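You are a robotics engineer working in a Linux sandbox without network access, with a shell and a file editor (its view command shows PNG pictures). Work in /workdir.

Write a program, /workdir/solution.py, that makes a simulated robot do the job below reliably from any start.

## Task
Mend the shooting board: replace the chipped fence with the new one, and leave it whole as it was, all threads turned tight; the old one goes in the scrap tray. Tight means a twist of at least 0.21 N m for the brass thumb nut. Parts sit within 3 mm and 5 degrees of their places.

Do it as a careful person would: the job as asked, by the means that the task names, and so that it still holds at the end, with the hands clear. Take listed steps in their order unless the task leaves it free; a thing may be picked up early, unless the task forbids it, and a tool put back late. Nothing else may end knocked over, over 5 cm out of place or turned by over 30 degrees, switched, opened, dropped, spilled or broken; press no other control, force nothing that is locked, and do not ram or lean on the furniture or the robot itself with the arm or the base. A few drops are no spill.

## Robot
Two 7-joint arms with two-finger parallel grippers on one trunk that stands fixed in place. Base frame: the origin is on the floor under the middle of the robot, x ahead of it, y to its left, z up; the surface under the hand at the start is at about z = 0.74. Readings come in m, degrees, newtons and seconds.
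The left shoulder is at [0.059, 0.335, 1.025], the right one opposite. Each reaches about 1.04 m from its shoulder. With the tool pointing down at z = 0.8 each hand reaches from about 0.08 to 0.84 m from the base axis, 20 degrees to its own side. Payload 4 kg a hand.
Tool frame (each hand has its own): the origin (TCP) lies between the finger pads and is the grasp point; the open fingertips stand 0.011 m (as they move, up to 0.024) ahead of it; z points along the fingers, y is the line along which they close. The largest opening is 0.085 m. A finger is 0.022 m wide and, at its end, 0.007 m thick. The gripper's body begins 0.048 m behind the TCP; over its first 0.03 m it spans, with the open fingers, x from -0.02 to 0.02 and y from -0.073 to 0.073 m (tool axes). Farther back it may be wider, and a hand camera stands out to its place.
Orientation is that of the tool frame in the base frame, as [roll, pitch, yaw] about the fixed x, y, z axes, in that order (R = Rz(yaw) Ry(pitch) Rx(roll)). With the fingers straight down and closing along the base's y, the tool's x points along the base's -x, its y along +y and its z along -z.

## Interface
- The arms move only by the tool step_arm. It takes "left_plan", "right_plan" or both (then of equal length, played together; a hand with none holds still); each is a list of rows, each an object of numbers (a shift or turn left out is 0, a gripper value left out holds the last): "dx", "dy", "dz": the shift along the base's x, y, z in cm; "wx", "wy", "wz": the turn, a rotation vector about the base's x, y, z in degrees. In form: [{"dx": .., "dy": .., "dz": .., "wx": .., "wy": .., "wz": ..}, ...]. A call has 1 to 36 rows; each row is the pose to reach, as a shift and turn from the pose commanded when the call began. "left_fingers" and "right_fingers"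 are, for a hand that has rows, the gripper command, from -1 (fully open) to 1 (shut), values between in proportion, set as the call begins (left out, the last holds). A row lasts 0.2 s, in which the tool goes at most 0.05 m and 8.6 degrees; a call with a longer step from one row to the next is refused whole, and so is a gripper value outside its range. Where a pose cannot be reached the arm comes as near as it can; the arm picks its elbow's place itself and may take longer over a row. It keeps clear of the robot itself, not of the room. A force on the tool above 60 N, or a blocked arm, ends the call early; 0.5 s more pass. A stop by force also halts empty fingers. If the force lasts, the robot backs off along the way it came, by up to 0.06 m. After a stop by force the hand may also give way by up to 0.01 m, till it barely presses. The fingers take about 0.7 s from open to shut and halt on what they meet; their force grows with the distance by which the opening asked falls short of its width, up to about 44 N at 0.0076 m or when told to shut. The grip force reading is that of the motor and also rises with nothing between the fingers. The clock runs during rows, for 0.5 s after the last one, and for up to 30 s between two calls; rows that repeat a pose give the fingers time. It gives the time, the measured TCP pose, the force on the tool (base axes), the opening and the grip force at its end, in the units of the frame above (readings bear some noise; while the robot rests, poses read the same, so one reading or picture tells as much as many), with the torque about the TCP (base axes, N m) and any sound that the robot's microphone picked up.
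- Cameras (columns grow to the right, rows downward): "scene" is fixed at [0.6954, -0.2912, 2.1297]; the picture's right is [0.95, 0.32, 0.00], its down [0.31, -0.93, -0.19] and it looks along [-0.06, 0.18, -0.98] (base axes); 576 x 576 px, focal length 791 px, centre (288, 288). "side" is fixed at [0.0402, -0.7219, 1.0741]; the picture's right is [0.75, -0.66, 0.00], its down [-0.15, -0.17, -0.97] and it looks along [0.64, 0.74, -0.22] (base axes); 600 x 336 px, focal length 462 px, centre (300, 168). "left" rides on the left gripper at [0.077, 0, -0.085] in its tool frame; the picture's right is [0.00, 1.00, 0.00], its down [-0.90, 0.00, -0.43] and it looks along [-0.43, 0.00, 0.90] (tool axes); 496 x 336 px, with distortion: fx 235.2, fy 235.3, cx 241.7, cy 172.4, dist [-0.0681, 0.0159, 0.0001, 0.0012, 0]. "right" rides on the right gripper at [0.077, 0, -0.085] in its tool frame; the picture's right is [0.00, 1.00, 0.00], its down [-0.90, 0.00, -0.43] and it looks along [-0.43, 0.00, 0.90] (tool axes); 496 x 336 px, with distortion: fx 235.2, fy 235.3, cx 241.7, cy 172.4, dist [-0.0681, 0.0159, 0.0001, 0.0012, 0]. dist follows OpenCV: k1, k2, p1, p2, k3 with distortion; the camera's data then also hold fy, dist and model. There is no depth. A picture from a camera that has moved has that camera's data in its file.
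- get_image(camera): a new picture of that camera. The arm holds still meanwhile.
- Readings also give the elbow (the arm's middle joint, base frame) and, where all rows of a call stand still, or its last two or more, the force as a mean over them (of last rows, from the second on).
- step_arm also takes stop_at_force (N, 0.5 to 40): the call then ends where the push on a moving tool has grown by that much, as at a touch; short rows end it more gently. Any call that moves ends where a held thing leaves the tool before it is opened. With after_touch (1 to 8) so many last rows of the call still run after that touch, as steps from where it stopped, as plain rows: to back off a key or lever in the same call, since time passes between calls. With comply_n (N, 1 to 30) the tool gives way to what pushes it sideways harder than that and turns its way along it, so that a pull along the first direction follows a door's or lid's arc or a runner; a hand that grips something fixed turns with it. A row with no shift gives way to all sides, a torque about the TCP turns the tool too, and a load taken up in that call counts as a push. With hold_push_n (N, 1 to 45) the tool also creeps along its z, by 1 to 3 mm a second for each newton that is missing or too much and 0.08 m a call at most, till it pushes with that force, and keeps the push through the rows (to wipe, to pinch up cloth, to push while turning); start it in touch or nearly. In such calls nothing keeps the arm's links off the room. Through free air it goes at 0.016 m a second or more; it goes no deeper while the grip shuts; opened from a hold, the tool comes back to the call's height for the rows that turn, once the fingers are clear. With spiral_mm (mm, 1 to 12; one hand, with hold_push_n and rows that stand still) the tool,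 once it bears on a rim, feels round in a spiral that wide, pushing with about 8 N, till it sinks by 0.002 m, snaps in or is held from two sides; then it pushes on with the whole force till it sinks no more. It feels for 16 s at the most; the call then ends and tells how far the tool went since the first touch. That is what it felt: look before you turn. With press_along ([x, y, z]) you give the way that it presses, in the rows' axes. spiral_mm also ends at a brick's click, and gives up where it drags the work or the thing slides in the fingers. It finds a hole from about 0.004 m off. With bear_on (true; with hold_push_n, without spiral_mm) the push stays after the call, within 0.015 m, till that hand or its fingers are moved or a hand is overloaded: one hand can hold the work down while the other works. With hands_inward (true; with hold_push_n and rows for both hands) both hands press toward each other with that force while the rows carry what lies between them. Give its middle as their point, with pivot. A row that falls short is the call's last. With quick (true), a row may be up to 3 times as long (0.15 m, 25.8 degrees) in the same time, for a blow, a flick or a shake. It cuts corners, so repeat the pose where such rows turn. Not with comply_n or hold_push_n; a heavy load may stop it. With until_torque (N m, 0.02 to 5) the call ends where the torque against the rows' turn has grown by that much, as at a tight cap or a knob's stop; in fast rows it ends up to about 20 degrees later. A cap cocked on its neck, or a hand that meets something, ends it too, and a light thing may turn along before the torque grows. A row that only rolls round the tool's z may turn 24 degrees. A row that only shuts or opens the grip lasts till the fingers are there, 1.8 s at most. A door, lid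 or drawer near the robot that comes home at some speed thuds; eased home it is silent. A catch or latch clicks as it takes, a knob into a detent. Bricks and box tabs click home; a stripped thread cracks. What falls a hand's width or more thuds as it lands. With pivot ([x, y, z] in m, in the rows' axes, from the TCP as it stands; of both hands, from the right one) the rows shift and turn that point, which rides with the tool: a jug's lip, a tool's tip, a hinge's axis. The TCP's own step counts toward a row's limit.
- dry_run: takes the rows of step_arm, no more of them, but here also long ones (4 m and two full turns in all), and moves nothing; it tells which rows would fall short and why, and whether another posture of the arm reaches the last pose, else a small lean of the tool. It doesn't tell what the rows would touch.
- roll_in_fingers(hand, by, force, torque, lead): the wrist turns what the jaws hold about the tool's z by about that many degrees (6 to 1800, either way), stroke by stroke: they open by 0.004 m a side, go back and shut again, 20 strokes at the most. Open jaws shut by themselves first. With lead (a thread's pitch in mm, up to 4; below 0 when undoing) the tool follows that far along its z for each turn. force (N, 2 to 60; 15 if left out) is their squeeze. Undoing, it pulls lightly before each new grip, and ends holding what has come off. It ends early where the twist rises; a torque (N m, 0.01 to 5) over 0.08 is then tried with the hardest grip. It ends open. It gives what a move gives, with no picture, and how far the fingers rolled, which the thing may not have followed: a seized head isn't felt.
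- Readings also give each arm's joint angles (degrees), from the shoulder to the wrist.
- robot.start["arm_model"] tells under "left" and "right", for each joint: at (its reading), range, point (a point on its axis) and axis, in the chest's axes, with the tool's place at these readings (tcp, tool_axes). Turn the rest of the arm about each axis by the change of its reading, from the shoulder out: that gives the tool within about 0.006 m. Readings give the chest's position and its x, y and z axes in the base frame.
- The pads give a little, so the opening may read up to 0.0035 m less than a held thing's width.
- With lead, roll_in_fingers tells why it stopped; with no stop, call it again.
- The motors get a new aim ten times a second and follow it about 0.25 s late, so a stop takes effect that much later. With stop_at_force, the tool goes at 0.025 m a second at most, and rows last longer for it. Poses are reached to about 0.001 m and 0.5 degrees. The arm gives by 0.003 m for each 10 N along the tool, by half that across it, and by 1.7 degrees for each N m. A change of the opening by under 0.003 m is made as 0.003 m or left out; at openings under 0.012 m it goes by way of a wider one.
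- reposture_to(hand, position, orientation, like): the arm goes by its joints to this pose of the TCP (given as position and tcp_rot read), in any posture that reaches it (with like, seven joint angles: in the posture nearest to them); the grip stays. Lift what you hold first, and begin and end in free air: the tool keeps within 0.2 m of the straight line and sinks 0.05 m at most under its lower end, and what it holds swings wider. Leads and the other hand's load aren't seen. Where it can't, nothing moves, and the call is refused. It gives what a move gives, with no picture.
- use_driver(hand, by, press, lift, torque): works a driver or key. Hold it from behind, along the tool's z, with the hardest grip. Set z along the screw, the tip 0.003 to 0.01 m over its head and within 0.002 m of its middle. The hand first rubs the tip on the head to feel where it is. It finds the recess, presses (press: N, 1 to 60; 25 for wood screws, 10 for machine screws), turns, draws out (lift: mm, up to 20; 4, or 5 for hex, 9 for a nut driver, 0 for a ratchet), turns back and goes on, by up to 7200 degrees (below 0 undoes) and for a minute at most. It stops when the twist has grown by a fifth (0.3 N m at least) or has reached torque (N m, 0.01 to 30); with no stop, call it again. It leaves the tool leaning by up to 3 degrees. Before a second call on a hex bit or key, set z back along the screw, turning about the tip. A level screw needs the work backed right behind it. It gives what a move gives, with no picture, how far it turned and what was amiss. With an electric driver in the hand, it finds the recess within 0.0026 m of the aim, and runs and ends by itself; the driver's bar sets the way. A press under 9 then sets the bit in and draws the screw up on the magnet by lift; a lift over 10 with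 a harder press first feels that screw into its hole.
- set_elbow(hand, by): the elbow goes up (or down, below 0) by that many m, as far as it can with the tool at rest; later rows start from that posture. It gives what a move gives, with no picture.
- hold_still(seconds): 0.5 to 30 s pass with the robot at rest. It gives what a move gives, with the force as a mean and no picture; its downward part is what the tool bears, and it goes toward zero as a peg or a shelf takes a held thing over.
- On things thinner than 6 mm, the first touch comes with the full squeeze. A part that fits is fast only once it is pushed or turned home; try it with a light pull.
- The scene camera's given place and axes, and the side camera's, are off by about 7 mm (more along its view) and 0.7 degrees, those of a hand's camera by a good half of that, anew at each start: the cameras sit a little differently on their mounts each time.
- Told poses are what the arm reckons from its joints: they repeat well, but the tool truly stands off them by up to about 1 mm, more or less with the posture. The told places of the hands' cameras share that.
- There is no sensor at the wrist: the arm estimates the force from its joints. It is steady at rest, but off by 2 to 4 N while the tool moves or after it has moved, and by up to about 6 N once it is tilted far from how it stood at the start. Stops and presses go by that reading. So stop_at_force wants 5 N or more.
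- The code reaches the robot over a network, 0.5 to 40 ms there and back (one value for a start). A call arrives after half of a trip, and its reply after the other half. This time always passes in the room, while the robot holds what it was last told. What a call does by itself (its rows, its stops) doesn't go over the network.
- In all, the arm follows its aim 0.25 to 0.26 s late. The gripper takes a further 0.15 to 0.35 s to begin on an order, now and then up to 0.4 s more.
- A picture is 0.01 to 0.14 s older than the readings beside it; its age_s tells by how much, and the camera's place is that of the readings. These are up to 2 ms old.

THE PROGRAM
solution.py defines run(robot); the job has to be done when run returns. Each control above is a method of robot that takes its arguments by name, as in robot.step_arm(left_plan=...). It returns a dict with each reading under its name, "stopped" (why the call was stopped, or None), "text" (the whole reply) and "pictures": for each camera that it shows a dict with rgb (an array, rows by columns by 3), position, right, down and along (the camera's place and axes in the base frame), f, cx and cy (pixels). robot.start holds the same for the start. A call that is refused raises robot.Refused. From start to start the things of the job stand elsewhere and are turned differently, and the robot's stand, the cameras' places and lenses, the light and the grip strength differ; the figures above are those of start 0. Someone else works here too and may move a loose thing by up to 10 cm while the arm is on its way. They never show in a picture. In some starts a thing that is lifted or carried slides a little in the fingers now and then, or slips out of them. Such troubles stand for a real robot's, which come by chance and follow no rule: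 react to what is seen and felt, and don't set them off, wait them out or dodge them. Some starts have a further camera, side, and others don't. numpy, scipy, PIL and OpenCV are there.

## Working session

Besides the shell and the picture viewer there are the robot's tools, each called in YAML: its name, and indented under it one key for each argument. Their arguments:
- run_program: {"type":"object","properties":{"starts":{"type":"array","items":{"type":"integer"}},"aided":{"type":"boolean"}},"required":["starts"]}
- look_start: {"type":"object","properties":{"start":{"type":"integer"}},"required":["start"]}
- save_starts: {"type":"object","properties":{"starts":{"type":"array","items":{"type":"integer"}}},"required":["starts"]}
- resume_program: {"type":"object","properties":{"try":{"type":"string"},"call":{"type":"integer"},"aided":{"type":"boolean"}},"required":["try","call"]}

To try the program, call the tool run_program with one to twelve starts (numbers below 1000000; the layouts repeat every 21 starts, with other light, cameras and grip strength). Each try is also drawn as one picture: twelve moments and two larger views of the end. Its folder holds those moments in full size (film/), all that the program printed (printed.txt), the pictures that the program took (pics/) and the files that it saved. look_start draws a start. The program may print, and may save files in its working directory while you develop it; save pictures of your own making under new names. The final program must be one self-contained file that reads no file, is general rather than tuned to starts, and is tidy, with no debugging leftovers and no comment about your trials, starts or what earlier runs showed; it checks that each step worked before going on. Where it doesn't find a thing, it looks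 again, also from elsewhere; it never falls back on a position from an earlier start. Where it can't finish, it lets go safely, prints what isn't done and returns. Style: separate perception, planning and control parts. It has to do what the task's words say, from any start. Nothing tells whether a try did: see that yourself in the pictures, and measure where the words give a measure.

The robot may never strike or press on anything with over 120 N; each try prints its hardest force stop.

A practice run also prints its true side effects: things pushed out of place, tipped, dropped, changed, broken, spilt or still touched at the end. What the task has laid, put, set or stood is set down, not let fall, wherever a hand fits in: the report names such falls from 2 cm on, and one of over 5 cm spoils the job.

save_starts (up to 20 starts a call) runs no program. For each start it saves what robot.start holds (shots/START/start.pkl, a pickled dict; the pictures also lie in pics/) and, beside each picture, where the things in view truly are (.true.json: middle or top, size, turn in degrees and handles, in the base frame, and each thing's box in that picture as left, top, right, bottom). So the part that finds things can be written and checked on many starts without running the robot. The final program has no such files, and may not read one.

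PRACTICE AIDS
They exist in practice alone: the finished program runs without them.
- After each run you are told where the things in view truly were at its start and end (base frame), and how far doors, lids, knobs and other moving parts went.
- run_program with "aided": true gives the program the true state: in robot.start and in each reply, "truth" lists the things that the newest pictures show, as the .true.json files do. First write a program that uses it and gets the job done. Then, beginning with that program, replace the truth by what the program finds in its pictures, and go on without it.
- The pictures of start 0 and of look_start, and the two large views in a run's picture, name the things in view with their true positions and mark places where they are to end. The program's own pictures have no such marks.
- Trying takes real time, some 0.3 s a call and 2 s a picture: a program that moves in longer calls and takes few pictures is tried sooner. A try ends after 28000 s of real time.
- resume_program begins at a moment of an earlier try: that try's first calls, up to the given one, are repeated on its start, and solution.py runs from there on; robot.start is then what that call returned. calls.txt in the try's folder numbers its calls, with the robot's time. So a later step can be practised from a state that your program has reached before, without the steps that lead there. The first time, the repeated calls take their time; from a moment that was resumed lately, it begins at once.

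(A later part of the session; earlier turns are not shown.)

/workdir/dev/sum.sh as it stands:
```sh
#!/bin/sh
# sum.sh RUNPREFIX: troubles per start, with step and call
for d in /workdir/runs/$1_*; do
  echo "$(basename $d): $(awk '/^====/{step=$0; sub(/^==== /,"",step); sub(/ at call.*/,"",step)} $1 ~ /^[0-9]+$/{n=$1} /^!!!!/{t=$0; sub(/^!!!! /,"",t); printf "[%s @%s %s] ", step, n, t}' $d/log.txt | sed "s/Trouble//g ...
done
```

run_program:
  starts: [38,34,35,37,45,43,44,47,48,49,50,51]
  aided: true

```text
start 38: the program ran to its end; ended at 1098 s after 616 calls; force stops 0; side effects: none; picture: runs/025_start38/film.png
truly, at the start (base frame, m): new fence middle [0.671, -0.325, 0.752], turned 111.0 degrees; clamping bar middle [0.67, -0.135, 0.803], turned -90.0 degrees; brass thumb nut middle [0.62, -0.135, 0.818], turned -90.0 degrees; brass thumb nut middle [0.72, -0.135, 0.818], turned -90.0 degrees; chipped fence middle [0.67, -0.135, 0.784], turned -90.0 degrees; scrap tray top [0.645, 0.197, 0.746], turned -90.0 degrees; scrap tray middle [0.645, 0.197, 0.756], turned -90.0 degrees; shooting board middle [0.64, -0.065, 0.781], turned -90.0 degrees
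truly, at the end (base frame, m): new fence middle [0.667, -0.137, 0.784], turned 89.0 degrees; clamping bar middle [0.666, -0.137, 0.803], turned -91.0 degrees; brass thumb nut middle [0.617, -0.136, 0.818], turned -51.0 degrees; brass thumb nut middle [0.717, -0.137, 0.818], turned 109.0 degrees; chipped fence middle [0.645, 0.196, 0.758], turned -91.0 degrees; scrap tray top [0.645, 0.197, 0.746], turned -90.0 degrees; scrap tray middle [0.645, 0.197, 0.756], turned -90.0 degrees
Trouble: the right hand did not get to where it was sent.
Trouble: INJECTED thumb nut.
Trouble: INJECTED thumb nut.
Trouble: INJECTED thumb nut.
Trouble: INJECTED thumb nut.
Trouble: the clamping bar left the fingers.
Trouble: INJECTED chipped fence.
Trouble: INJECTED chipped fence.
Trouble: INJECTED clamping bar.
Trouble: INJECTED clamping bar.
Trouble: INJECTED clamping bar.
Trouble: INJECTED thumb nut.
Trouble: INJECTED thumb nut.
The board is mended.
sim 1097.7 calls 616 real 1004

start 34: the program ran to its end; ended at 585 s after 308 calls; force stops 0; side effects: none; picture: runs/025_start34/film.png
truly, at the start (base frame, m): new fence middle [0.597, -0.207, 0.752], turned 91.0 degrees; clamping bar middle [0.67, -0.035, 0.803], turned -90.0 degrees; brass thumb nut middle [0.62, -0.035, 0.818], turned -90.0 degrees; brass thumb nut middle [0.72, -0.035, 0.818], turned -90.0 degrees; chipped fence middle [0.67, -0.035, 0.784], turned -90.0 degrees; scrap tray top [0.645, 0.297, 0.746], turned -90.0 degrees; shooting board middle [0.64, 0.035, 0.781], turned -90.0 degrees; scrap tray middle [0.645, 0.297, 0.756], turned -90.0 degrees
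truly, at the end (base frame, m): new fence middle [0.597, -0.207, 0.752], turned 91.0 degrees; clamping bar middle [0.671, -0.089, 0.779], turned -90.0 degrees; brass thumb nut middle [0.628, 0.031, 0.78], turned 36.0 degrees; brass thumb nut middle [0.743, 0.019, 0.78], turned -8.0 degrees; chipped fence middle [0.669, 0.059, 0.792], turned -96.0 degrees; scrap tray top [0.645, 0.297, 0.746], turned -90.0 degrees; scrap tray middle [0.645, 0.297, 0.756], turned -90.0 degrees
Trouble: INJECTED thumb nut.
Trouble: INJECTED clamping bar.
Trouble: INJECTED chipped fence.
Trouble: the fingers did not close on the chipped fence.
Trouble: the fingers did not close on the chipped fence.
Trouble: the fingers did not close on the chipped fence.
Trouble: the fingers did not close on the chipped fence.
Trouble: the fingers did not close on the chipped fence.
Trouble: the fingers did not close on the chipped fence.
Trouble: the fingers did not close on the chipped fence.
Trouble: the fingers did not close on the chipped fence.
Trouble: the fingers did not close on the chipped fence.
Trouble: the fingers did not close on the chipped fence.
Not done: lay the chipped fence in the scrap tray; fit the new fence; fit the clamping bar; screw on and tighten the far nut; screw on and tighten the near nut; check the mended board.
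sim 585.1 calls 308 real 491

start 35: the program ran to its end; ended at 1043 s after 607 calls; force stops 0; side effects: none; picture: runs/025_start35/film.png
truly, at the start (base frame, m): new fence middle [0.567, -0.385, 0.752], turned -170.0 degrees; clamping bar middle [0.72, -0.135, 0.803], turned -90.0 degrees; brass thumb nut middle [0.67, -0.135, 0.818], turned -90.0 degrees; brass thumb nut middle [0.77, -0.135, 0.818], turned -90.0 degrees; chipped fence middle [0.72, -0.135, 0.784], turned -90.0 degrees; scrap tray top [0.695, 0.197, 0.746], turned -90.0 degrees; scrap tray middle [0.695, 0.197, 0.756], turned -90.0 degrees; shooting board middle [0.69, -0.065, 0.781], turned -90.0 degrees
truly, at the end (base frame, m): new fence middle [0.721, -0.135, 0.784], turned -90.0 degrees; clamping bar middle [0.721, -0.135, 0.803], turned -90.0 degrees; brass thumb nut middle [0.67, -0.135, 0.818], turned 8.0 degrees; brass thumb nut middle [0.77, -0.135, 0.818], turned 153.0 degrees; chipped fence middle [0.698, 0.205, 0.758], turned -94.0 degrees; scrap tray top [0.695, 0.197, 0.746], turned -90.0 degrees; scrap tray middle [0.695, 0.197, 0.756], turned -90.0 degrees
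Trouble: INJECTED thumb nut.
Trouble: INJECTED clamping bar.
Trouble: INJECTED chipped fence.
Trouble: INJECTED clamping bar.
Trouble: INJECTED thumb nut.
The board is mended.
sim 1042.5 calls 607 real 914

start 37: the program ran to its end; ended at 1085 s after 626 calls; force stops 0; side effects: none; picture: runs/025_start37/film.png
truly, at the start (base frame, m): new fence middle [0.723, -0.474, 0.752], turned 140.0 degrees; clamping bar middle [0.72, -0.185, 0.803], turned -90.0 degrees; brass thumb nut middle [0.67, -0.185, 0.818], turned -90.0 degrees; brass thumb nut middle [0.77, -0.185, 0.818], turned -90.0 degrees; chipped fence middle [0.72, -0.185, 0.784], turned -90.0 degrees; scrap tray top [0.695, 0.147, 0.746], turned -90.0 degrees; scrap tray middle [0.695, 0.147, 0.756], turned -90.0 degrees; shooting board middle [0.69, -0.115, 0.781], turned -90.0 degrees
truly, at the end (base frame, m): new fence middle [0.72, -0.186, 0.784], turned 90.0 degrees; clamping bar middle [0.72, -0.186, 0.803], turned -90.0 degrees; brass thumb nut middle [0.67, -0.186, 0.818], turned -76.0 degrees; brass thumb nut middle [0.77, -0.186, 0.818], turned -96.0 degrees; chipped fence middle [0.695, 0.148, 0.758], turned -90.0 degrees; scrap tray top [0.695, 0.147, 0.746], turned -90.0 degrees
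Trouble: INJECTED thumb nut.
Trouble: INJECTED clamping bar.
Trouble: INJECTED clamping bar.
Trouble: INJECTED chipped fence.
Trouble: INJECTED chipped fence.
Trouble: INJECTED chipped fence.
Trouble: INJECTED clamping bar.
Trouble: the clamping bar left the fingers.
Trouble: INJECTED thumb nut.
Trouble: INJECTED thumb nut.
The board is mended.
sim 1085.5 calls 626 real 944

start 45: the program ran to its end; ended at 1181 s after 669 calls; force stops 0; side effects: none; picture: runs/025_start45/film.png
truly, at the start (base frame, m): new fence middle [0.747, -0.285, 0.752], turned -112.0 degrees; clamping bar middle [0.72, -0.085, 0.803], turned -90.0 degrees; brass thumb nut middle [0.67, -0.085, 0.818], turned -90.0 degrees; brass thumb nut middle [0.77, -0.085, 0.818], turned -90.0 degrees; chipped fence middle [0.72, -0.085, 0.784], turned -90.0 degrees; scrap tray top [0.695, 0.247, 0.746], turned -90.0 degrees; shooting board middle [0.69, -0.015, 0.781], turned -90.0 degrees; scrap tray middle [0.695, 0.247, 0.756], turned -90.0 degrees
truly, at the end (base frame, m): new fence middle [0.718, -0.086, 0.784], turned -90.0 degrees; clamping bar middle [0.718, -0.085, 0.803], turned 90.0 degrees; brass thumb nut middle [0.669, -0.086, 0.818], turned 97.0 degrees; brass thumb nut middle [0.769, -0.086, 0.818], turned -19.0 degrees; chipped fence middle [0.694, 0.248, 0.758], turned -90.0 degrees; scrap tray top [0.695, 0.247, 0.746], turned -90.0 degrees; scrap tray middle [0.695, 0.247, 0.756], turned -90.0 degrees
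Trouble: INJECTED thumb nut.
Trouble: INJECTED thumb nut.
Trouble: INJECTED chipped fence.
Trouble: INJECTED chipped fence.
Trouble: INJECTED chipped fence.
Trouble: INJECTED clamping bar.
Trouble: INJECTED clamping bar.
Trouble: INJECTED clamping bar.
Trouble: INJECTED thumb nut.
The board is mended.
sim 1180.6 calls 669 real 1019

start 43: the program ran to its end; ended at 999 s after 550 calls; force stops 0; side effects: none; picture: runs/025_start43/film.png
truly, at the start (base frame, m): new fence middle [0.751, -0.366, 0.752], turned -26.0 degrees; clamping bar middle [0.67, -0.135, 0.803], turned -90.0 degrees; brass thumb nut middle [0.62, -0.135, 0.818], turned -90.0 degrees; brass thumb nut middle [0.72, -0.135, 0.818], turned -90.0 degrees; chipped fence middle [0.67, -0.135, 0.784], turned -90.0 degrees; scrap tray top [0.645, 0.197, 0.746], turned -90.0 degrees; scrap tray middle [0.645, 0.197, 0.756], turned -90.0 degrees; shooting board middle [0.64, -0.065, 0.781], turned -90.0 degrees
truly, at the end (base frame, m): new fence middle [0.67, -0.135, 0.784], turned -90.0 degrees; clamping bar middle [0.67, -0.135, 0.803], turned -90.0 degrees; brass thumb nut middle [0.62, -0.135, 0.818], turned -48.0 degrees; brass thumb nut middle [0.72, -0.135, 0.818], turned 11.0 degrees; chipped fence middle [0.645, 0.197, 0.758], turned -90.0 degrees; scrap tray top [0.645, 0.197, 0.746], turned -90.0 degrees; scrap tray middle [0.645, 0.197, 0.756], turned -90.0 degrees
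Trouble: INJECTED thumb nut.
Trouble: INJECTED thumb nut.
Trouble: INJECTED chipped fence.
Trouble: INJECTED chipped fence.
Trouble: INJECTED clamping bar.
Trouble: INJECTED clamping bar.
Trouble: INJECTED thumb nut.
The board is mended.
sim 999.3 calls 550 real 864

start 44: the program ran to its end; ended at 1084 s after 624 calls; force stops 0; side effects: none; picture: runs/025_start44/film.png
truly, at the start (base frame, m): new fence middle [0.532, -0.393, 0.752], turned -137.0 degrees; clamping bar middle [0.62, -0.135, 0.803], turned -90.0 degrees; brass thumb nut middle [0.57, -0.135, 0.818], turned -90.0 degrees; brass thumb nut middle [0.67, -0.135, 0.818], turned -90.0 degrees; chipped fence middle [0.62, -0.135, 0.784], turned -90.0 degrees; scrap tray top [0.595, 0.197, 0.746], turned -90.0 degrees; shooting board middle [0.59, -0.065, 0.781], turned -90.0 degrees; scrap tray middle [0.595, 0.197, 0.756], turned -90.0 degrees
truly, at the end (base frame, m): new fence middle [0.619, -0.136, 0.784], turned 90.0 degrees; clamping bar middle [0.62, -0.135, 0.803], turned -90.0 degrees; brass thumb nut middle [0.57, -0.135, 0.818], turned -138.0 degrees; brass thumb nut middle [0.67, -0.135, 0.818], turned -119.0 degrees; chipped fence middle [0.595, 0.194, 0.758], turned -109.0 degrees; scrap tray top [0.595, 0.197, 0.746], turned -90.0 degrees; scrap tray middle [0.595, 0.197, 0.756], turned -90.0 degrees; shooting board middle [0.59, -0.065, 0.781], turned -90.0 degrees
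Trouble: INJECTED thumb nut.
Trouble: INJECTED chipped fence.
Trouble: INJECTED chipped fence.
Trouble: INJECTED chipped fence.
Trouble: INJECTED new fence.
Trouble: INJECTED new fence.
Trouble: INJECTED thumb nut.
Trouble: INJECTED thumb nut.
Trouble: INJECTED thumb nut.
Trouble: INJECTED thumb nut.
Trouble: INJECTED thumb nut.
The board is mended.
sim 1083.5 calls 624 real 947

start 47: the program ran to its end; ended at 901 s after 488 calls; force stops 0; side effects: none; picture: runs/025_start47/film.png
truly, at the start (base frame, m): new fence middle [0.557, -0.276, 0.752], turned 65.0 degrees; clamping bar middle [0.62, -0.035, 0.803], turned -90.0 degrees; brass thumb nut middle [0.57, -0.035, 0.818], turned -90.0 degrees; brass thumb nut middle [0.67, -0.035, 0.818], turned -90.0 degrees; chipped fence middle [0.62, -0.035, 0.784], turned -90.0 degrees; scrap tray top [0.595, 0.297, 0.746], turned -90.0 degrees; shooting board middle [0.59, 0.035, 0.781], turned -90.0 degrees; scrap tray middle [0.595, 0.297, 0.756], turned -90.0 degrees
truly, at the end (base frame, m): new fence middle [0.62, -0.035, 0.784], turned 90.0 degrees; clamping bar middle [0.621, -0.035, 0.803], turned -90.0 degrees; brass thumb nut middle [0.57, -0.035, 0.818], turned 2.0 degrees; brass thumb nut middle [0.67, -0.035, 0.818], turned 19.0 degrees; chipped fence middle [0.593, 0.296, 0.758], turned -98.0 degrees; scrap tray top [0.595, 0.297, 0.746], turned -90.0 degrees; scrap tray middle [0.595, 0.297, 0.756], turned -90.0 degrees
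Trouble: INJECTED thumb nut.
Trouble: the clamping bar left the fingers.
Trouble: INJECTED chipped fence.
Trouble: INJECTED new fence.
Trouble: INJECTED thumb nut.
Trouble: INJECTED thumb nut.
The board is mended.
sim 901.3 calls 488 real 798

start 48: the program ran to its end; ended at 1246 s after 738 calls; force stops 0; side effects: none; picture: runs/025_start48/film.png
truly, at the start (base frame, m): new fence middle [0.617, -0.373, 0.752], turned 32.0 degrees; clamping bar middle [0.72, -0.135, 0.803], turned -90.0 degrees; brass thumb nut middle [0.67, -0.135, 0.818], turned -90.0 degrees; brass thumb nut middle [0.77, -0.135, 0.818], turned -90.0 degrees; chipped fence middle [0.72, -0.135, 0.784], turned -90.0 degrees; scrap tray top [0.695, 0.197, 0.746], turned -90.0 degrees; scrap tray middle [0.695, 0.197, 0.756], turned -90.0 degrees; shooting board middle [0.69, -0.065, 0.781], turned -90.0 degrees
truly, at the end (base frame, m): new fence middle [0.718, -0.136, 0.784], turned 90.0 degrees; clamping bar middle [0.718, -0.136, 0.803], turned -91.0 degrees; brass thumb nut middle [0.668, -0.136, 0.818], turned -23.0 degrees; brass thumb nut middle [0.768, -0.137, 0.818], turned -82.0 degrees; chipped fence middle [0.695, 0.198, 0.758], turned -90.0 degrees; scrap tray top [0.695, 0.197, 0.746], turned -90.0 degrees; scrap tray middle [0.695, 0.197, 0.756], turned -90.0 degrees
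Trouble: INJECTED thumb nut.
Trouble: INJECTED clamping bar.
Trouble: the chipped fence left the fingers.
Trouble: INJECTED chipped fence.
Trouble: the fingers met something on their way down.
Trouble: the new fence left the fingers.
Trouble: INJECTED thumb nut.
Trouble: INJECTED thumb nut.
Trouble: INJECTED thumb nut.
Trouble: INJECTED thumb nut.
Trouble: INJECTED thumb nut.
The board is mended.
sim 1245.9 calls 738 real 1100

start 49: the program ran to its end; ended at 624 s after 354 calls; force stops 0; side effects: shoot nut1 on the floor; picture: runs/025_start49/film.png
truly, at the start (base frame, m): new fence middle [0.742, -0.245, 0.752], turned -82.0 degrees; clamping bar middle [0.62, -0.035, 0.803], turned -90.0 degrees; brass thumb nut middle [0.57, -0.035, 0.818], turned -90.0 degrees; brass thumb nut middle [0.67, -0.035, 0.818], turned -90.0 degrees; chipped fence middle [0.62, -0.035, 0.784], turned -90.0 degrees; scrap tray top [0.595, 0.297, 0.746], turned -90.0 degrees; shooting board middle [0.59, 0.035, 0.781], turned -90.0 degrees; scrap tray middle [0.595, 0.297, 0.756], turned -90.0 degrees
truly, at the end (base frame, m): new fence middle [0.62, -0.035, 0.784], turned -90.0 degrees; clamping bar middle [0.621, -0.036, 0.803], turned -90.0 degrees; brass thumb nut middle [0.403, 0.536, 0.755], turned -88.0 degrees; brass thumb nut middle [0.372, -1.18, 0.008], turned 136.0 degrees; chipped fence middle [0.596, 0.296, 0.758], turned -103.0 degrees; scrap tray top [0.595, 0.297, 0.746], turned -90.0 degrees; scrap tray middle [0.595, 0.297, 0.756], turned -90.0 degrees
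Trouble: INJECTED thumb nut.
Trouble: INJECTED chipped fence.
Trouble: the fingers met something on their way down.
Trouble: INJECTED clamping bar.
Trouble: the fingers did not close on the thumb nut.
Trouble: INJECTED thumb nut.
Trouble: the thumb nut is out of reach.
Trouble: the thumb nut is out of reach.
Trouble: the thumb nut is out of reach.
Trouble: the thumb nut is out of reach.
Trouble: the thumb nut is out of reach.
Trouble: the thumb nut is out of reach.
Trouble: the thumb nut is out of reach.
Trouble: the thumb nut is out of reach.
Not done: screw on and tighten the far nut; screw on and tighten the near nut; check the mended board.
sim 624.3 calls 354 real 565

start 50: the program ran to its end; ended at 1020 s after 570 calls; force stops 0; side effects: none; picture: runs/025_start50/film.png
truly, at the start (base frame, m): new fence middle [0.578, -0.348, 0.752], turned 25.0 degrees; clamping bar middle [0.67, -0.135, 0.803], turned -90.0 degrees; brass thumb nut middle [0.62, -0.135, 0.818], turned -90.0 degrees; brass thumb nut middle [0.72, -0.135, 0.818], turned -90.0 degrees; chipped fence middle [0.67, -0.135, 0.784], turned -90.0 degrees; scrap tray top [0.645, 0.197, 0.746], turned -90.0 degrees; scrap tray middle [0.645, 0.197, 0.756], turned -90.0 degrees; shooting board middle [0.64, -0.065, 0.781], turned -90.0 degrees
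truly, at the end (base frame, m): new fence middle [0.669, -0.136, 0.784], turned 89.0 degrees; clamping bar middle [0.669, -0.136, 0.803], turned -91.0 degrees; brass thumb nut middle [0.619, -0.135, 0.818], turned 11.0 degrees; brass thumb nut middle [0.719, -0.136, 0.818], turned -140.0 degrees; chipped fence middle [0.644, 0.202, 0.758], turned -91.0 degrees; scrap tray top [0.645, 0.197, 0.746], turned -90.0 degrees; scrap tray middle [0.645, 0.197, 0.756], turned -90.0 degrees
Trouble: INJECTED clamping bar.
Trouble: the chipped fence left the fingers.
Trouble: INJECTED chipped fence.
Trouble: INJECTED new fence.
Trouble: INJECTED new fence.
Trouble: INJECTED thumb nut.
Trouble: INJECTED thumb nut.
Trouble: INJECTED thumb nut.
The board is mended.
sim 1020.3 calls 570 real 916

start 51: the program ran to its end; ended at 1221 s after 716 calls; force stops 0; side effects: none; picture: runs/025_start51/film.png
truly, at the start (base frame, m): new fence middle [0.553, -0.356, 0.752], turned 20.0 degrees; clamping bar middle [0.72, -0.135, 0.803], turned -90.0 degrees; brass thumb nut middle [0.67, -0.135, 0.818], turned -90.0 degrees; brass thumb nut middle [0.77, -0.135, 0.818], turned -90.0 degrees; chipped fence middle [0.72, -0.135, 0.784], turned -90.0 degrees; scrap tray top [0.695, 0.197, 0.746], turned -90.0 degrees; scrap tray middle [0.695, 0.197, 0.756], turned -90.0 degrees; shooting board middle [0.69, -0.065, 0.781], turned -90.0 degrees
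truly, at the end (base frame, m): new fence middle [0.719, -0.135, 0.784], turned 90.0 degrees; clamping bar middle [0.72, -0.135, 0.803], turned -90.0 degrees; brass thumb nut middle [0.67, -0.135, 0.818], turned -50.0 degrees; brass thumb nut middle [0.77, -0.135, 0.818], turned -52.0 degrees; chipped fence middle [0.695, 0.197, 0.758], turned -90.0 degrees; scrap tray top [0.695, 0.197, 0.746], turned -90.0 degrees; scrap tray middle [0.695, 0.197, 0.756], turned -90.0 degrees
Trouble: INJECTED thumb nut.
Trouble: INJECTED clamping bar.
Trouble: the clamping bar is nowhere to be seen.
Trouble: INJECTED chipped fence.
Trouble: INJECTED chipped fence.
Trouble: INJECTED chipped fence.
Trouble: INJECTED new fence.
Trouble: INJECTED clamping bar.
Trouble: INJECTED clamping bar.
The board is mended.
sim 1220.6 calls 716 real 1105
```

```bash
cd /workdir && dev/sum.sh 025 | cut -c1-700; cat dev/lg.sh; grep -n "injected drop of chipped" -B12 -A45 runs/025_start34/log.txt | cut -c1-260
```

```text
025_start34: [take off far nut @142 ('INJECTED thumb nut')] [take off clamping bar @156 ('INJECTED clamping bar')] [take off chipped fence @170 ('INJECTED chipped fence')] [lay chipped fence in scrap tray @198 ('fingers did not close on chipped fence')] [lay chipped fence in scrap tray @210 ('fingers did not close on chipped fence')] [lay chipped fence in scrap tray @222 ('fingers did not close on chipped fence')] [lay chipped fence in scrap tray @234 ('fingers did not close on chipped fence')] [lay chipped fence in scrap tray @246 ('fingers did not close on chipped fence')] [lay chipped fence in scrap tray @258 ('fingers did not close on chipped fence')] [lay chipped fence in scrap tray @27
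025_start35: [take off far nut @153 ('INJECTED thumb nut')] [take off clamping bar @185 ('INJECTED clamping bar')] [lay chipped fence in scrap tray @258 ('INJECTED chipped fence')] [fit clamping bar @331 ('INJECTED clamping bar')] [tighten far nut @389 ('INJECTED thumb nut')] 
025_start37: [take off near nut @63 ('INJECTED thumb nut')] [take off clamping bar @157 ('INJECTED clamping bar')] [take off clamping bar @178 ('INJECTED clamping bar')] [lay chipped fence in scrap tray @221 ('INJECTED chipped fence')] [lay chipped fence in scrap tray @238 ('INJECTED chipped fence')] [lay chipped fence in scrap tray @256 ('INJECTED chipped fence')] [fit clamping bar @347 ('INJECTED clamping bar')] [fit clamping bar @359 ('clamping bar left fingers')] [tighten far nut @428 ('INJECTED thumb nut')] [tighten near nut @542 ('INJECTED thumb nut')] 
025_start38: [find board, scrap tray and new fence @7 FellShort('right hand did not get to where it was sent')] [take off near nut @70 ('INJECTED thumb nut')] [take off near nut @83 ('INJECTED thumb nut')] [take off near nut @97 ('INJECTED thumb nut')] [take off far nut @150 ('INJECTED thumb nut')] [take off clamping bar @178 ('clamping bar left fingers')] [take off chipped fence @211 ('INJECTED chipped fence')] [lay chipped fence in scrap tray @240 ('INJECTED chipped fence')] [fit clamping bar @322 ('INJECTED clamping bar')] [fit clamping bar @335 ('INJECTED clamping bar')] [fit clamping bar @357 ('INJECTED clamping bar')] [tighten far nut @412 ('INJECTED thumb nut')] [tighten far nut @458 
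025_start43: [take off near nut @63 ('INJECTED thumb nut')] [take off near nut @78 ('INJECTED thumb nut')] [lay chipped fence in scrap tray @213 ('INJECTED chipped fence')] [lay chipped fence in scrap tray @231 ('INJECTED chipped fence')] [fit clamping bar @327 ('INJECTED clamping bar')] [fit clamping bar @349 ('INJECTED clamping bar')] [tighten near nut @472 ('INJECTED thumb nut')] 
025_start44: [take off far nut @119 ('INJECTED thumb nut')] [lay chipped fence in scrap tray @198 ('INJECTED chipped fence')] [lay chipped fence in scrap tray @216 ('INJECTED chipped fence')] [lay chipped fence in scrap tray @235 ('INJECTED chipped fence')] [fit new fence @253 ('INJECTED new fence')] [fit new fence @285 ('INJECTED new fence')] [tighten far nut @394 ('INJECTED thumb nut')] [tighten far nut @404 ('INJECTED thumb nut')] [tighten near nut @504 ('INJECTED thumb nut')] [tighten near nut @513 ('INJECTED thumb nut')] [tighten near nut @542 ('INJECTED thumb nut')] 
025_start45: [take off near nut @62 ('INJECTED thumb nut')] [take off near nut @94 ('INJECTED thumb nut')] [take off chipped fence @229 ('INJECTED chipped fence')] [take off chipped fence @243 ('INJECTED chipped fence')] [lay chipped fence in scrap tray @271 ('INJECTED chipped fence')] [fit clamping bar @365 ('INJECTED clamping bar')] [fit clamping bar @378 ('INJECTED clamping bar')] [fit clamping bar @419 ('INJECTED clamping bar')] [tighten far nut @465 ('INJECTED thumb nut')] 
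025_start47: [take off far nut @117 ('INJECTED thumb nut')] [take off clamping bar @146 ('clamping bar left fingers')] [lay chipped fence in scrap tray @211 ('INJECTED chipped fence')] [fit new fence @227 ('INJECTED new fence')] [tighten far nut @328 ('INJECTED thumb nut')] [tighten near nut @406 ('INJECTED thumb nut')] 
025_start48: [take off far nut @155 ('INJECTED thumb nut')] [take off clamping bar @169 ('INJECTED clamping bar')] [lay chipped fence in scrap tray @239 ('chipped fence left fingers')] [lay chipped fence in scrap tray @257 ('INJECTED chipped fence')] [fit new fence @289 ('fingers met something on their way down')] [fit new fence @299 ('new fence left fingers')] [tighten far nut @426 ('INJECTED thumb nut')] [tighten far nut @438 ('INJECTED thumb nut')] [tighten near nut @595 ('INJECTED thumb nut')] [tighten near nut @605 ('INJECTED thumb nut')] [tighten near nut @615 ('INJECTED thumb nut')] 
025_start49: [take off far nut @118 ('INJECTED thumb nut')] [lay chipped fence in scrap tray @181 ('INJECTED chipped fence')] [fit new fence @194 ('fingers met something on their way down')] [fit clamping bar @271 ('INJECTED clamping bar')] [tighten far nut @320 ('fingers did not close on thumb nut')] [tighten far nut @346 ('INJECTED thumb nut')] [tighten far nut @352 ('thumb nut is out of reach')] [tighten far nut @352 ('thumb nut is out of reach')] [tighten far nut @352 ('thumb nut is out of reach')] [tighten far nut @352 ('thumb nut is out of reach')] [tighten far nut @352 ('thumb nut is out of reach')] [tighten far nut @352 ('thumb nut is out of reach')] [tighten far nut @352 ('thumb nut
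025_start50: [take off clamping bar @136 ('INJECTED clamping bar')] [lay chipped fence in scrap tray @180 ('chipped fence left fingers')] [lay chipped fence in scrap tray @199 ('INJECTED chipped fence')] [fit new fence @217 ('INJECTED new fence')] [fit new fence @230 ('INJECTED new fence')] [tighten far nut @383 ('INJECTED thumb nut')] [tighten far nut @393 ('INJECTED thumb nut')] [tighten far nut @405 ('INJECTED thumb nut')] 
025_start51: [take off near nut @63 ('INJECTED thumb nut')] [take off clamping bar @183 ('INJECTED clamping bar')] [take off clamping bar @220 ('clamping bar is nowhere to be seen')] [lay chipped fence in scrap tray @294 ('INJECTED chipped fence')] [lay chipped fence in scrap tray @312 ('INJECTED chipped fence')] [lay chipped fence in scrap tray @330 ('INJECTED chipped fence')] [fit new fence @367 ('INJECTED new fence')] [fit clamping bar @433 ('INJECTED clamping bar')] [fit clamping bar @455 ('INJECTED clamping bar')] 
#!/bin/sh
# lg.sh run from to [width]: condensed log
awk -v a=${2:-0} -v b=${3:-9999} '{ if ($1 ~ /^[0-9]+$/) n=$1+0; if (n>=a && n<=b) print }' /workdir/runs/$1/log.txt | grep -v "${SKIP:-swing_to\|turn<\|release<unscrew\|release<tighten}" | sed 's/ q\[[^]]*\]//; s/stopped in row \([0-9]*\) ([a-z]* hand): /STOP\1 /; s/; the commanded.*//; s/shooting //; s/thumb //' | cut -c1-${4:-200}
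189-==== take off the chipped fence at call 160 t=372 real=335
190- 161 374s r _inject<travel<find n5 p[670.0,-33.1,854.3] h0 e[0.0,0.5,-0.7,-0.1,-0.0,-0.0] F[-0.5,-1.0,-0.3] Tz0.05 o64.3/0 q[44,74,84,41,-75,97,-2]  
191- 162 PIC right new[597,-207,752]/91/0 bar[671,-89,779]/-90/0 nut[629,35,780]/37/0 nut[743,19,780]/-8/180 chi[670,-35,784]/-90/0 board[640,35,781]/-90/0 tray[645,297,756]/-90/0
192-       fit see_board shooting board s0.99 c0.96/0.00 m[639.5,36.3,756.1] y0.1 t0 d[-0.3,0.0,0.1,0.1,0.1,0.0]
193- 163 375s r _inject<travel<reach_down n3 p[665.6,-33.9,834.0] h0 e[0.0,-0.3,-0.0,0.2,0.3,0.1] F[-1.0,-0.9,-0.8] Tz0.02 o56.3/0 q[59,76,88,69,-79,79,10]  
194- 164 377s r _inject<move<reach_down n8 p[665.9,-34.1,799.8] h0 e[0.3,-0.5,-0.1,-0.3,-0.0,0.1] F[-1.6,-0.8,-0.5] Tz0.07 o56.3/0 q[60,78,86,70,-80,75,11]  
195- 165 379s r _inject<set_fingers<grip n1 p[665.8,-34.0,800.0] h0 e[0.2,-0.4,0.1,-0.2,-0.0,0.2] F[-1.7,-1.3,0.1] Tz0.0 o38.1/43 q[60,78,86,71,-80,75,11]  
196- 166 380s r _inject<lift<take n1 p[665.9,-33.9,800.0] h0 e[0.1,0.1,0.0,-0.2,-0.0,0.1] F[-1.3,-1.0,-0.8] Tz0.03 o38.1/43 q[60,78,86,71,-80,75,11]  
197- 167 384s r _inject<move<lift n18 p[666.0,-34.5,884.0] h0 e[0.2,-0.5,0.1,-0.2,-0.0,0.1] F[-0.9,-0.9,-3.2] Tz-0.1 o38.1/42 q[59,72,90,66,-75,82,8]  
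198- 168 PIC right new[597,-207,752]/91/0 bar[671,-89,779]/-90/0 nut[629,35,780]/37/0 nut[743,19,780]/-8/180 chi[670,-36,868]/-90/0 board[640,35,781]/-90/0 tray[645,297,756]/-90/0
199-       fit see_load chipped fence s0.92 c1.00/0.06 m[670.1,-34.0,868.0] y0.2 t0 d[0.2,0.5,0.1,0.0,-0.1,0.1]
200- 169 387s r _inject<travel<carry_over n6 p[665.9,35.7,850.7] h0 e[0.3,-0.3,-0.4,-0.1,-0.0,0.1] F[-1.2,-1.1,-1.9] Tz0.04 o38.1/43 q[60,76,89,57,-77,81,-2]  
201:#### injected drop of chipped fence ['travel', 'carry_over', 'put']
202- 170 388s r _inject<travel<carry_over n3 p[665.4,88.4,849.8] h0 e[0.0,-0.1,-1.3,-0.1,-0.1,0.0] F[-1.1,-2.8,-0.8] Tz0.17 o57.9/0 q[59,77,89,45,-77,83,-12]  
203-!!!! Trouble('INJECTED chipped fence')
204-==== take off the chipped fence at call 170 t=388 real=348
205- 171 390s r _inject<travel<_overviews n8 p[631.8,62.6,961.3] h35 e[-0.2,-0.2,-0.2,0.2,-0.1,0.1] F[-0.2,-0.6,-2.1] Tz0.04 o85.1/0 q[60,64,88,56,-76,89,31]  
206- 172 PIC right new[597,-207,752]/91/0 bar[671,-89,779]/-90/0 nut[628,34,780]/34/0 nut[743,19,780]/-8/180 chi[670,67,792]/-93/28 board[640,35,781]/-90/0 tray[645,297,756]/-90/0
207-       discover chipped fence s1.00 c1.00/0.26 m[679.9,59.8,756.2] y-175.9 t4 0.6s
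208- 173 393s r _inject<travel<find n6 p[670.6,58.7,826.6] h4 e[0.6,-0.4,0.1,-0.2,0.1,0.2] F[-0.7,-0.9,-0.5] Tz0.07 o64.0/0 q[52,78,86,39,-78,88,-7]  
209- 174 PIC right new[597,-207,752]/91/0 bar[671,-89,779]/-90/0 nut[628,34,780]/34/0 nut[743,19,780]/-8/180 chi[670,67,792]/-93/28 board[640,35,781]/-90/0 tray[645,297,756]/-90/0
210-       fit see_lying chipped fence s0.33 c0.50/0.12 m[676.8,61.6,755.7] y-177.5 t4 d[-3.1,1.8,-0.5,0.1,-0.1,-1.5]
211-       discover chipped fence s0.90 c1.00/0.04 m[677.4,64.9,753.0] y177.0 t28 2.4s
212-==== lay the chipped fence in the scrap tray at call 174 t=393 real=355
213- 175 399s r _inject<travel<park n18 p[379.4,-334.6,1035.4] h0 e[-0.6,0.5,-0.6,0.3,-0.2,0.0] F[-0.9,0.3,-1.4] Tz-0.05 o85.1/0 q[64,41,114,107,-37,92,55]  
214- 176 400s r _inject<move<unwind n2 p[380.2,-335.3,1036.1] h0 e[0.5,-0.5,0.1,-0.0,0.1,-0.0] F[-0.4,0.1,-1.2] Tz-0.01 o85.1/0 q[64,41,114,107,-37,92,55]  
215- 177 REPOSTURE time: 406.1 left_position: [0.38, 0.3355, 1.0361] left_tcp_rot: [179.9, 0.0, 0.1] left_force: [-0.4, -0.4, 1.9] left_ft_torque: [0.08, -0.11, -0.04] l [7.1, 2.9, 8.9, 105.5, -0.6, 71.8, 2.3]
216- 178 410s l _inject<travel<calibrate n17 p[662.2,138.0,890.1] h235 e[-0.1,0.1,-0.9,-0.1,0.1,-0.0] F[0.5,0.9,2.1] Tz-0.01 o85.1/0 q[7,54,-27,53,22,76,95]  
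217- 179 PIC left new[597,-207,752]/91/0 bar[671,-89,779]/-90/0 nut[628,34,780]/34/0 nut[743,19,780]/-8/180 chi[670,67,792]/-93/28 board[640,35,781]/-90/0 tray[645,297,756]/-90/0
218- 180 414s l _inject<travel<calibrate n14 p[552.0,107.2,891.5] h-25 e[0.6,-0.7,0.5,-0.0,-0.1,-0.1] F[1.1,0.1,2.2] Tz-0.02 o85.1/0 q[21,39,-5,79,3,61,-2]  
219- 181 PIC left new[597,-207,752]/91/0 bar[671,-89,779]/-90/0 nut[628,34,780]/34/0 nut[743,19,780]/-8/180 chi[670,67,792]/-93/28 board[640,35,781]/-90/0 tray[645,297,756]/-90/0
220- 182 417s l _inject<travel<calibrate n14 p[600.4,3.9,891.0] h75 e[0.2,0.1,0.0,-0.1,0.0,0.2] F[-1.1,-1.6,2.6] Tz0.03 o85.1/0 q[38,51,19,55,-15,75,-97]  
221- 183 PIC left new[597,-207,752]/91/0 bar[671,-89,779]/-90/0 nut[628,34,780]/34/0 nut[743,19,780]/-8/180 chi[670,67,792]/-93/28 board[640,35,781]/-90/0 tray[645,297,756]/-90/0
222-       mount [3.51, -2.31, 3.02, 0.05, 0.23, 0.1] [639.6, 34.1, 740.0] -0.14 misfit 0.3
223-       mount [3.47, -2.33, 3.05, 0.04, 0.24, 0.11] [639.6, 34.1, 740.0] -0.14 misfit 0.3
224- 184 421s l _inject<travel<find n11 p[643.9,299.3,892.3] h0 e[-0.5,0.9,0.3,0.0,0.0,-0.3] F[-1.1,-1.8,2.7] Tz-0.01 o85.1/0 q[3,44,1,68,0,66,-2]  
225- 185 PIC left new[597,-207,752]/91/0 bar[671,-89,779]/-90/0 nut[628,34,780]/34/0 nut[743,19,780]/-8/180 chi[670,67,792]/-93/28 tray[645,297,756]/-90/0 board[640,35,781]/-90/0
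226-       fit see_lying scrap tray s0.95 c0.88/0.00 m[644.3,295.9,756.6] y-0.1 t0 d[-0.2,-2.5,0.6,0.1,0.2,-0.4]
227- 186 424s l _inject<travel<find n10 p[677.4,61.4,823.8] h-3 e[-0.2,-1.1,-0.1,0.0,-0.0,0.3] F[-1.3,0.2,2.9] Tz0.12 o64.3/0 q[23,62,1,44,-1,73,-19]  
228- 187 PIC left new[597,-207,752]/91/0 bar[671,-89,779]/-90/0 nut[628,34,780]/34/0 nut[743,19,780]/-8/180 chi[670,67,792]/-93/28 board[640,35,781]/-90/0 tray[645,297,756]/-90/0
229-       fit see_lying chipped fence s0.00 c0.00/0.00 m[677.6,62.5,752.9] y176.7 t28 d[0.0,0.0,0.0,0.0,-0.0,0.0]
230-       discover chipped fence s0.47 c0.92/0.21 m[670.5,72.6,778.6] y176.6 t9 3.2s
231- 188 428s l _inject<travel<_overviews n5 p[654.8,67.1,965.8] h-24 e[-0.1,0.2,0.0,-0.1,-0.1,0.2] F[-0.9,-3.3,1.3] Tz0.15 o85.1/0 q[22,45,-3,54,2,72,-1]  
232- 189 PIC left new[597,-207,752]/91/0 bar[671,-89,779]/-90/0 nut[628,34,780]/34/0 nut[743,19,780]/-8/180 chi[670,67,792]/-93/28 board[640,35,781]/-90/0 tray[645,297,756]/-90/0
233-       discover chipped fence s0.93 c0.99/0.02 m[669.6,66.3,791.1] y176.7 t29 3.1s
234- 190 432s l _inject<travel<find n5 p[669.5,65.6,861.0] h-3 e[-0.1,-0.7,-1.1,0.0,0.2,-0.1] F[1.0,0.1,2.9] Tz0.03 o64.3/0 q[23,58,1,44,-1,76,-19]  
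235- 191 PIC left new[597,-207,752]/91/0 bar[671,-89,779]/-90/0 nut[628,34,780]/34/0 nut[743,19,780]/-8/180 chi[670,67,792]/-93/28 board[640,35,781]/-90/0 tray[645,297,756]/-90/0
236-       fit see_lying chipped fence s0.91 c0.97/0.01 m[670.1,66.4,791.9] y176.6 t28 d[0.5,0.1,0.8,0.2,-0.3,-0.1]
237- 192 433s l _inject<travel<find n2 p[670.6,66.5,863.9] h-3 e[0.4,0.1,0.8,-0.1,0.1,0.0] F[-0.7,1.3,-0.5] Tz-0.03 o64.3/0 q[23,58,1,44,-1,77,-19]  
238- 193 PIC left new[597,-207,752]/91/0 bar[671,-89,779]/-90/0 nut[628,34,780]/34/0 nut[743,19,780]/-8/180 chi[670,67,792]/-93/28 board[640,35,781]/-90/0 tray[645,297,756]/-90/0
239-       fit see_lying chipped fence s0.90 c0.99/0.00 m[669.8,66.2,791.9] y176.6 t28 d[-0.4,-0.2,-0.2,0.0,0.0,0.0]
240- 194 434s l _inject<travel<reach_down n2 p[669.8,67.0,846.9] h-3 e[-0.1,0.8,0.4,-0.1,0.1,-0.0] F[0.4,-1.7,1.3] Tz0.14 o64.3/0 q[23,59,1,46,-1,74,-19]  
241- 195 437s l _inject<move<reach_down n10 p[669.5,66.5,806.2] h-3 e[-0.4,0.3,0.2,0.0,0.1,-0.0] F[-1.4,-0.2,4.3] Tz0.11 o64.3/0 q[23,61,1,48,-1,69,-19]  
242- 196 439s l _inject<set_fingers<grip n1 p[670.0,66.3,806.8] h-3 e[0.1,0.1,0.8,0.3,-0.1,-0.0] F[-0.7,-1.8,3.4] Tz-0.03 o44.8/44 q[23,61,1,48,0,69,-19]  
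243- 197 440s l _inject<set_fingers<take n1 p[670.1,66.2,805.4] h-3 e[0.2,0.0,-0.6,0.3,-0.1,-0.0] F[-1.3,-1.5,1.8] Tz0.01 o63.7/0 q[23,61,1,49,0,69,-19]  
244- 198 441s l _inject<move<back_off n4 p[670.0,66.1,836.1] h-3 e[0.1,-0.1,0.1,0.3,-0.2,-0.0] F[0.5,0.0,0.3] Tz0.04 o63.4/0 q[23,59,1,47,0,73,-19]  
245-!!!! Trouble('the fingers did not close on the chipped fence')
246-==== lay the chipped fence in the scrap tray at call 198 t=441 real=392
```

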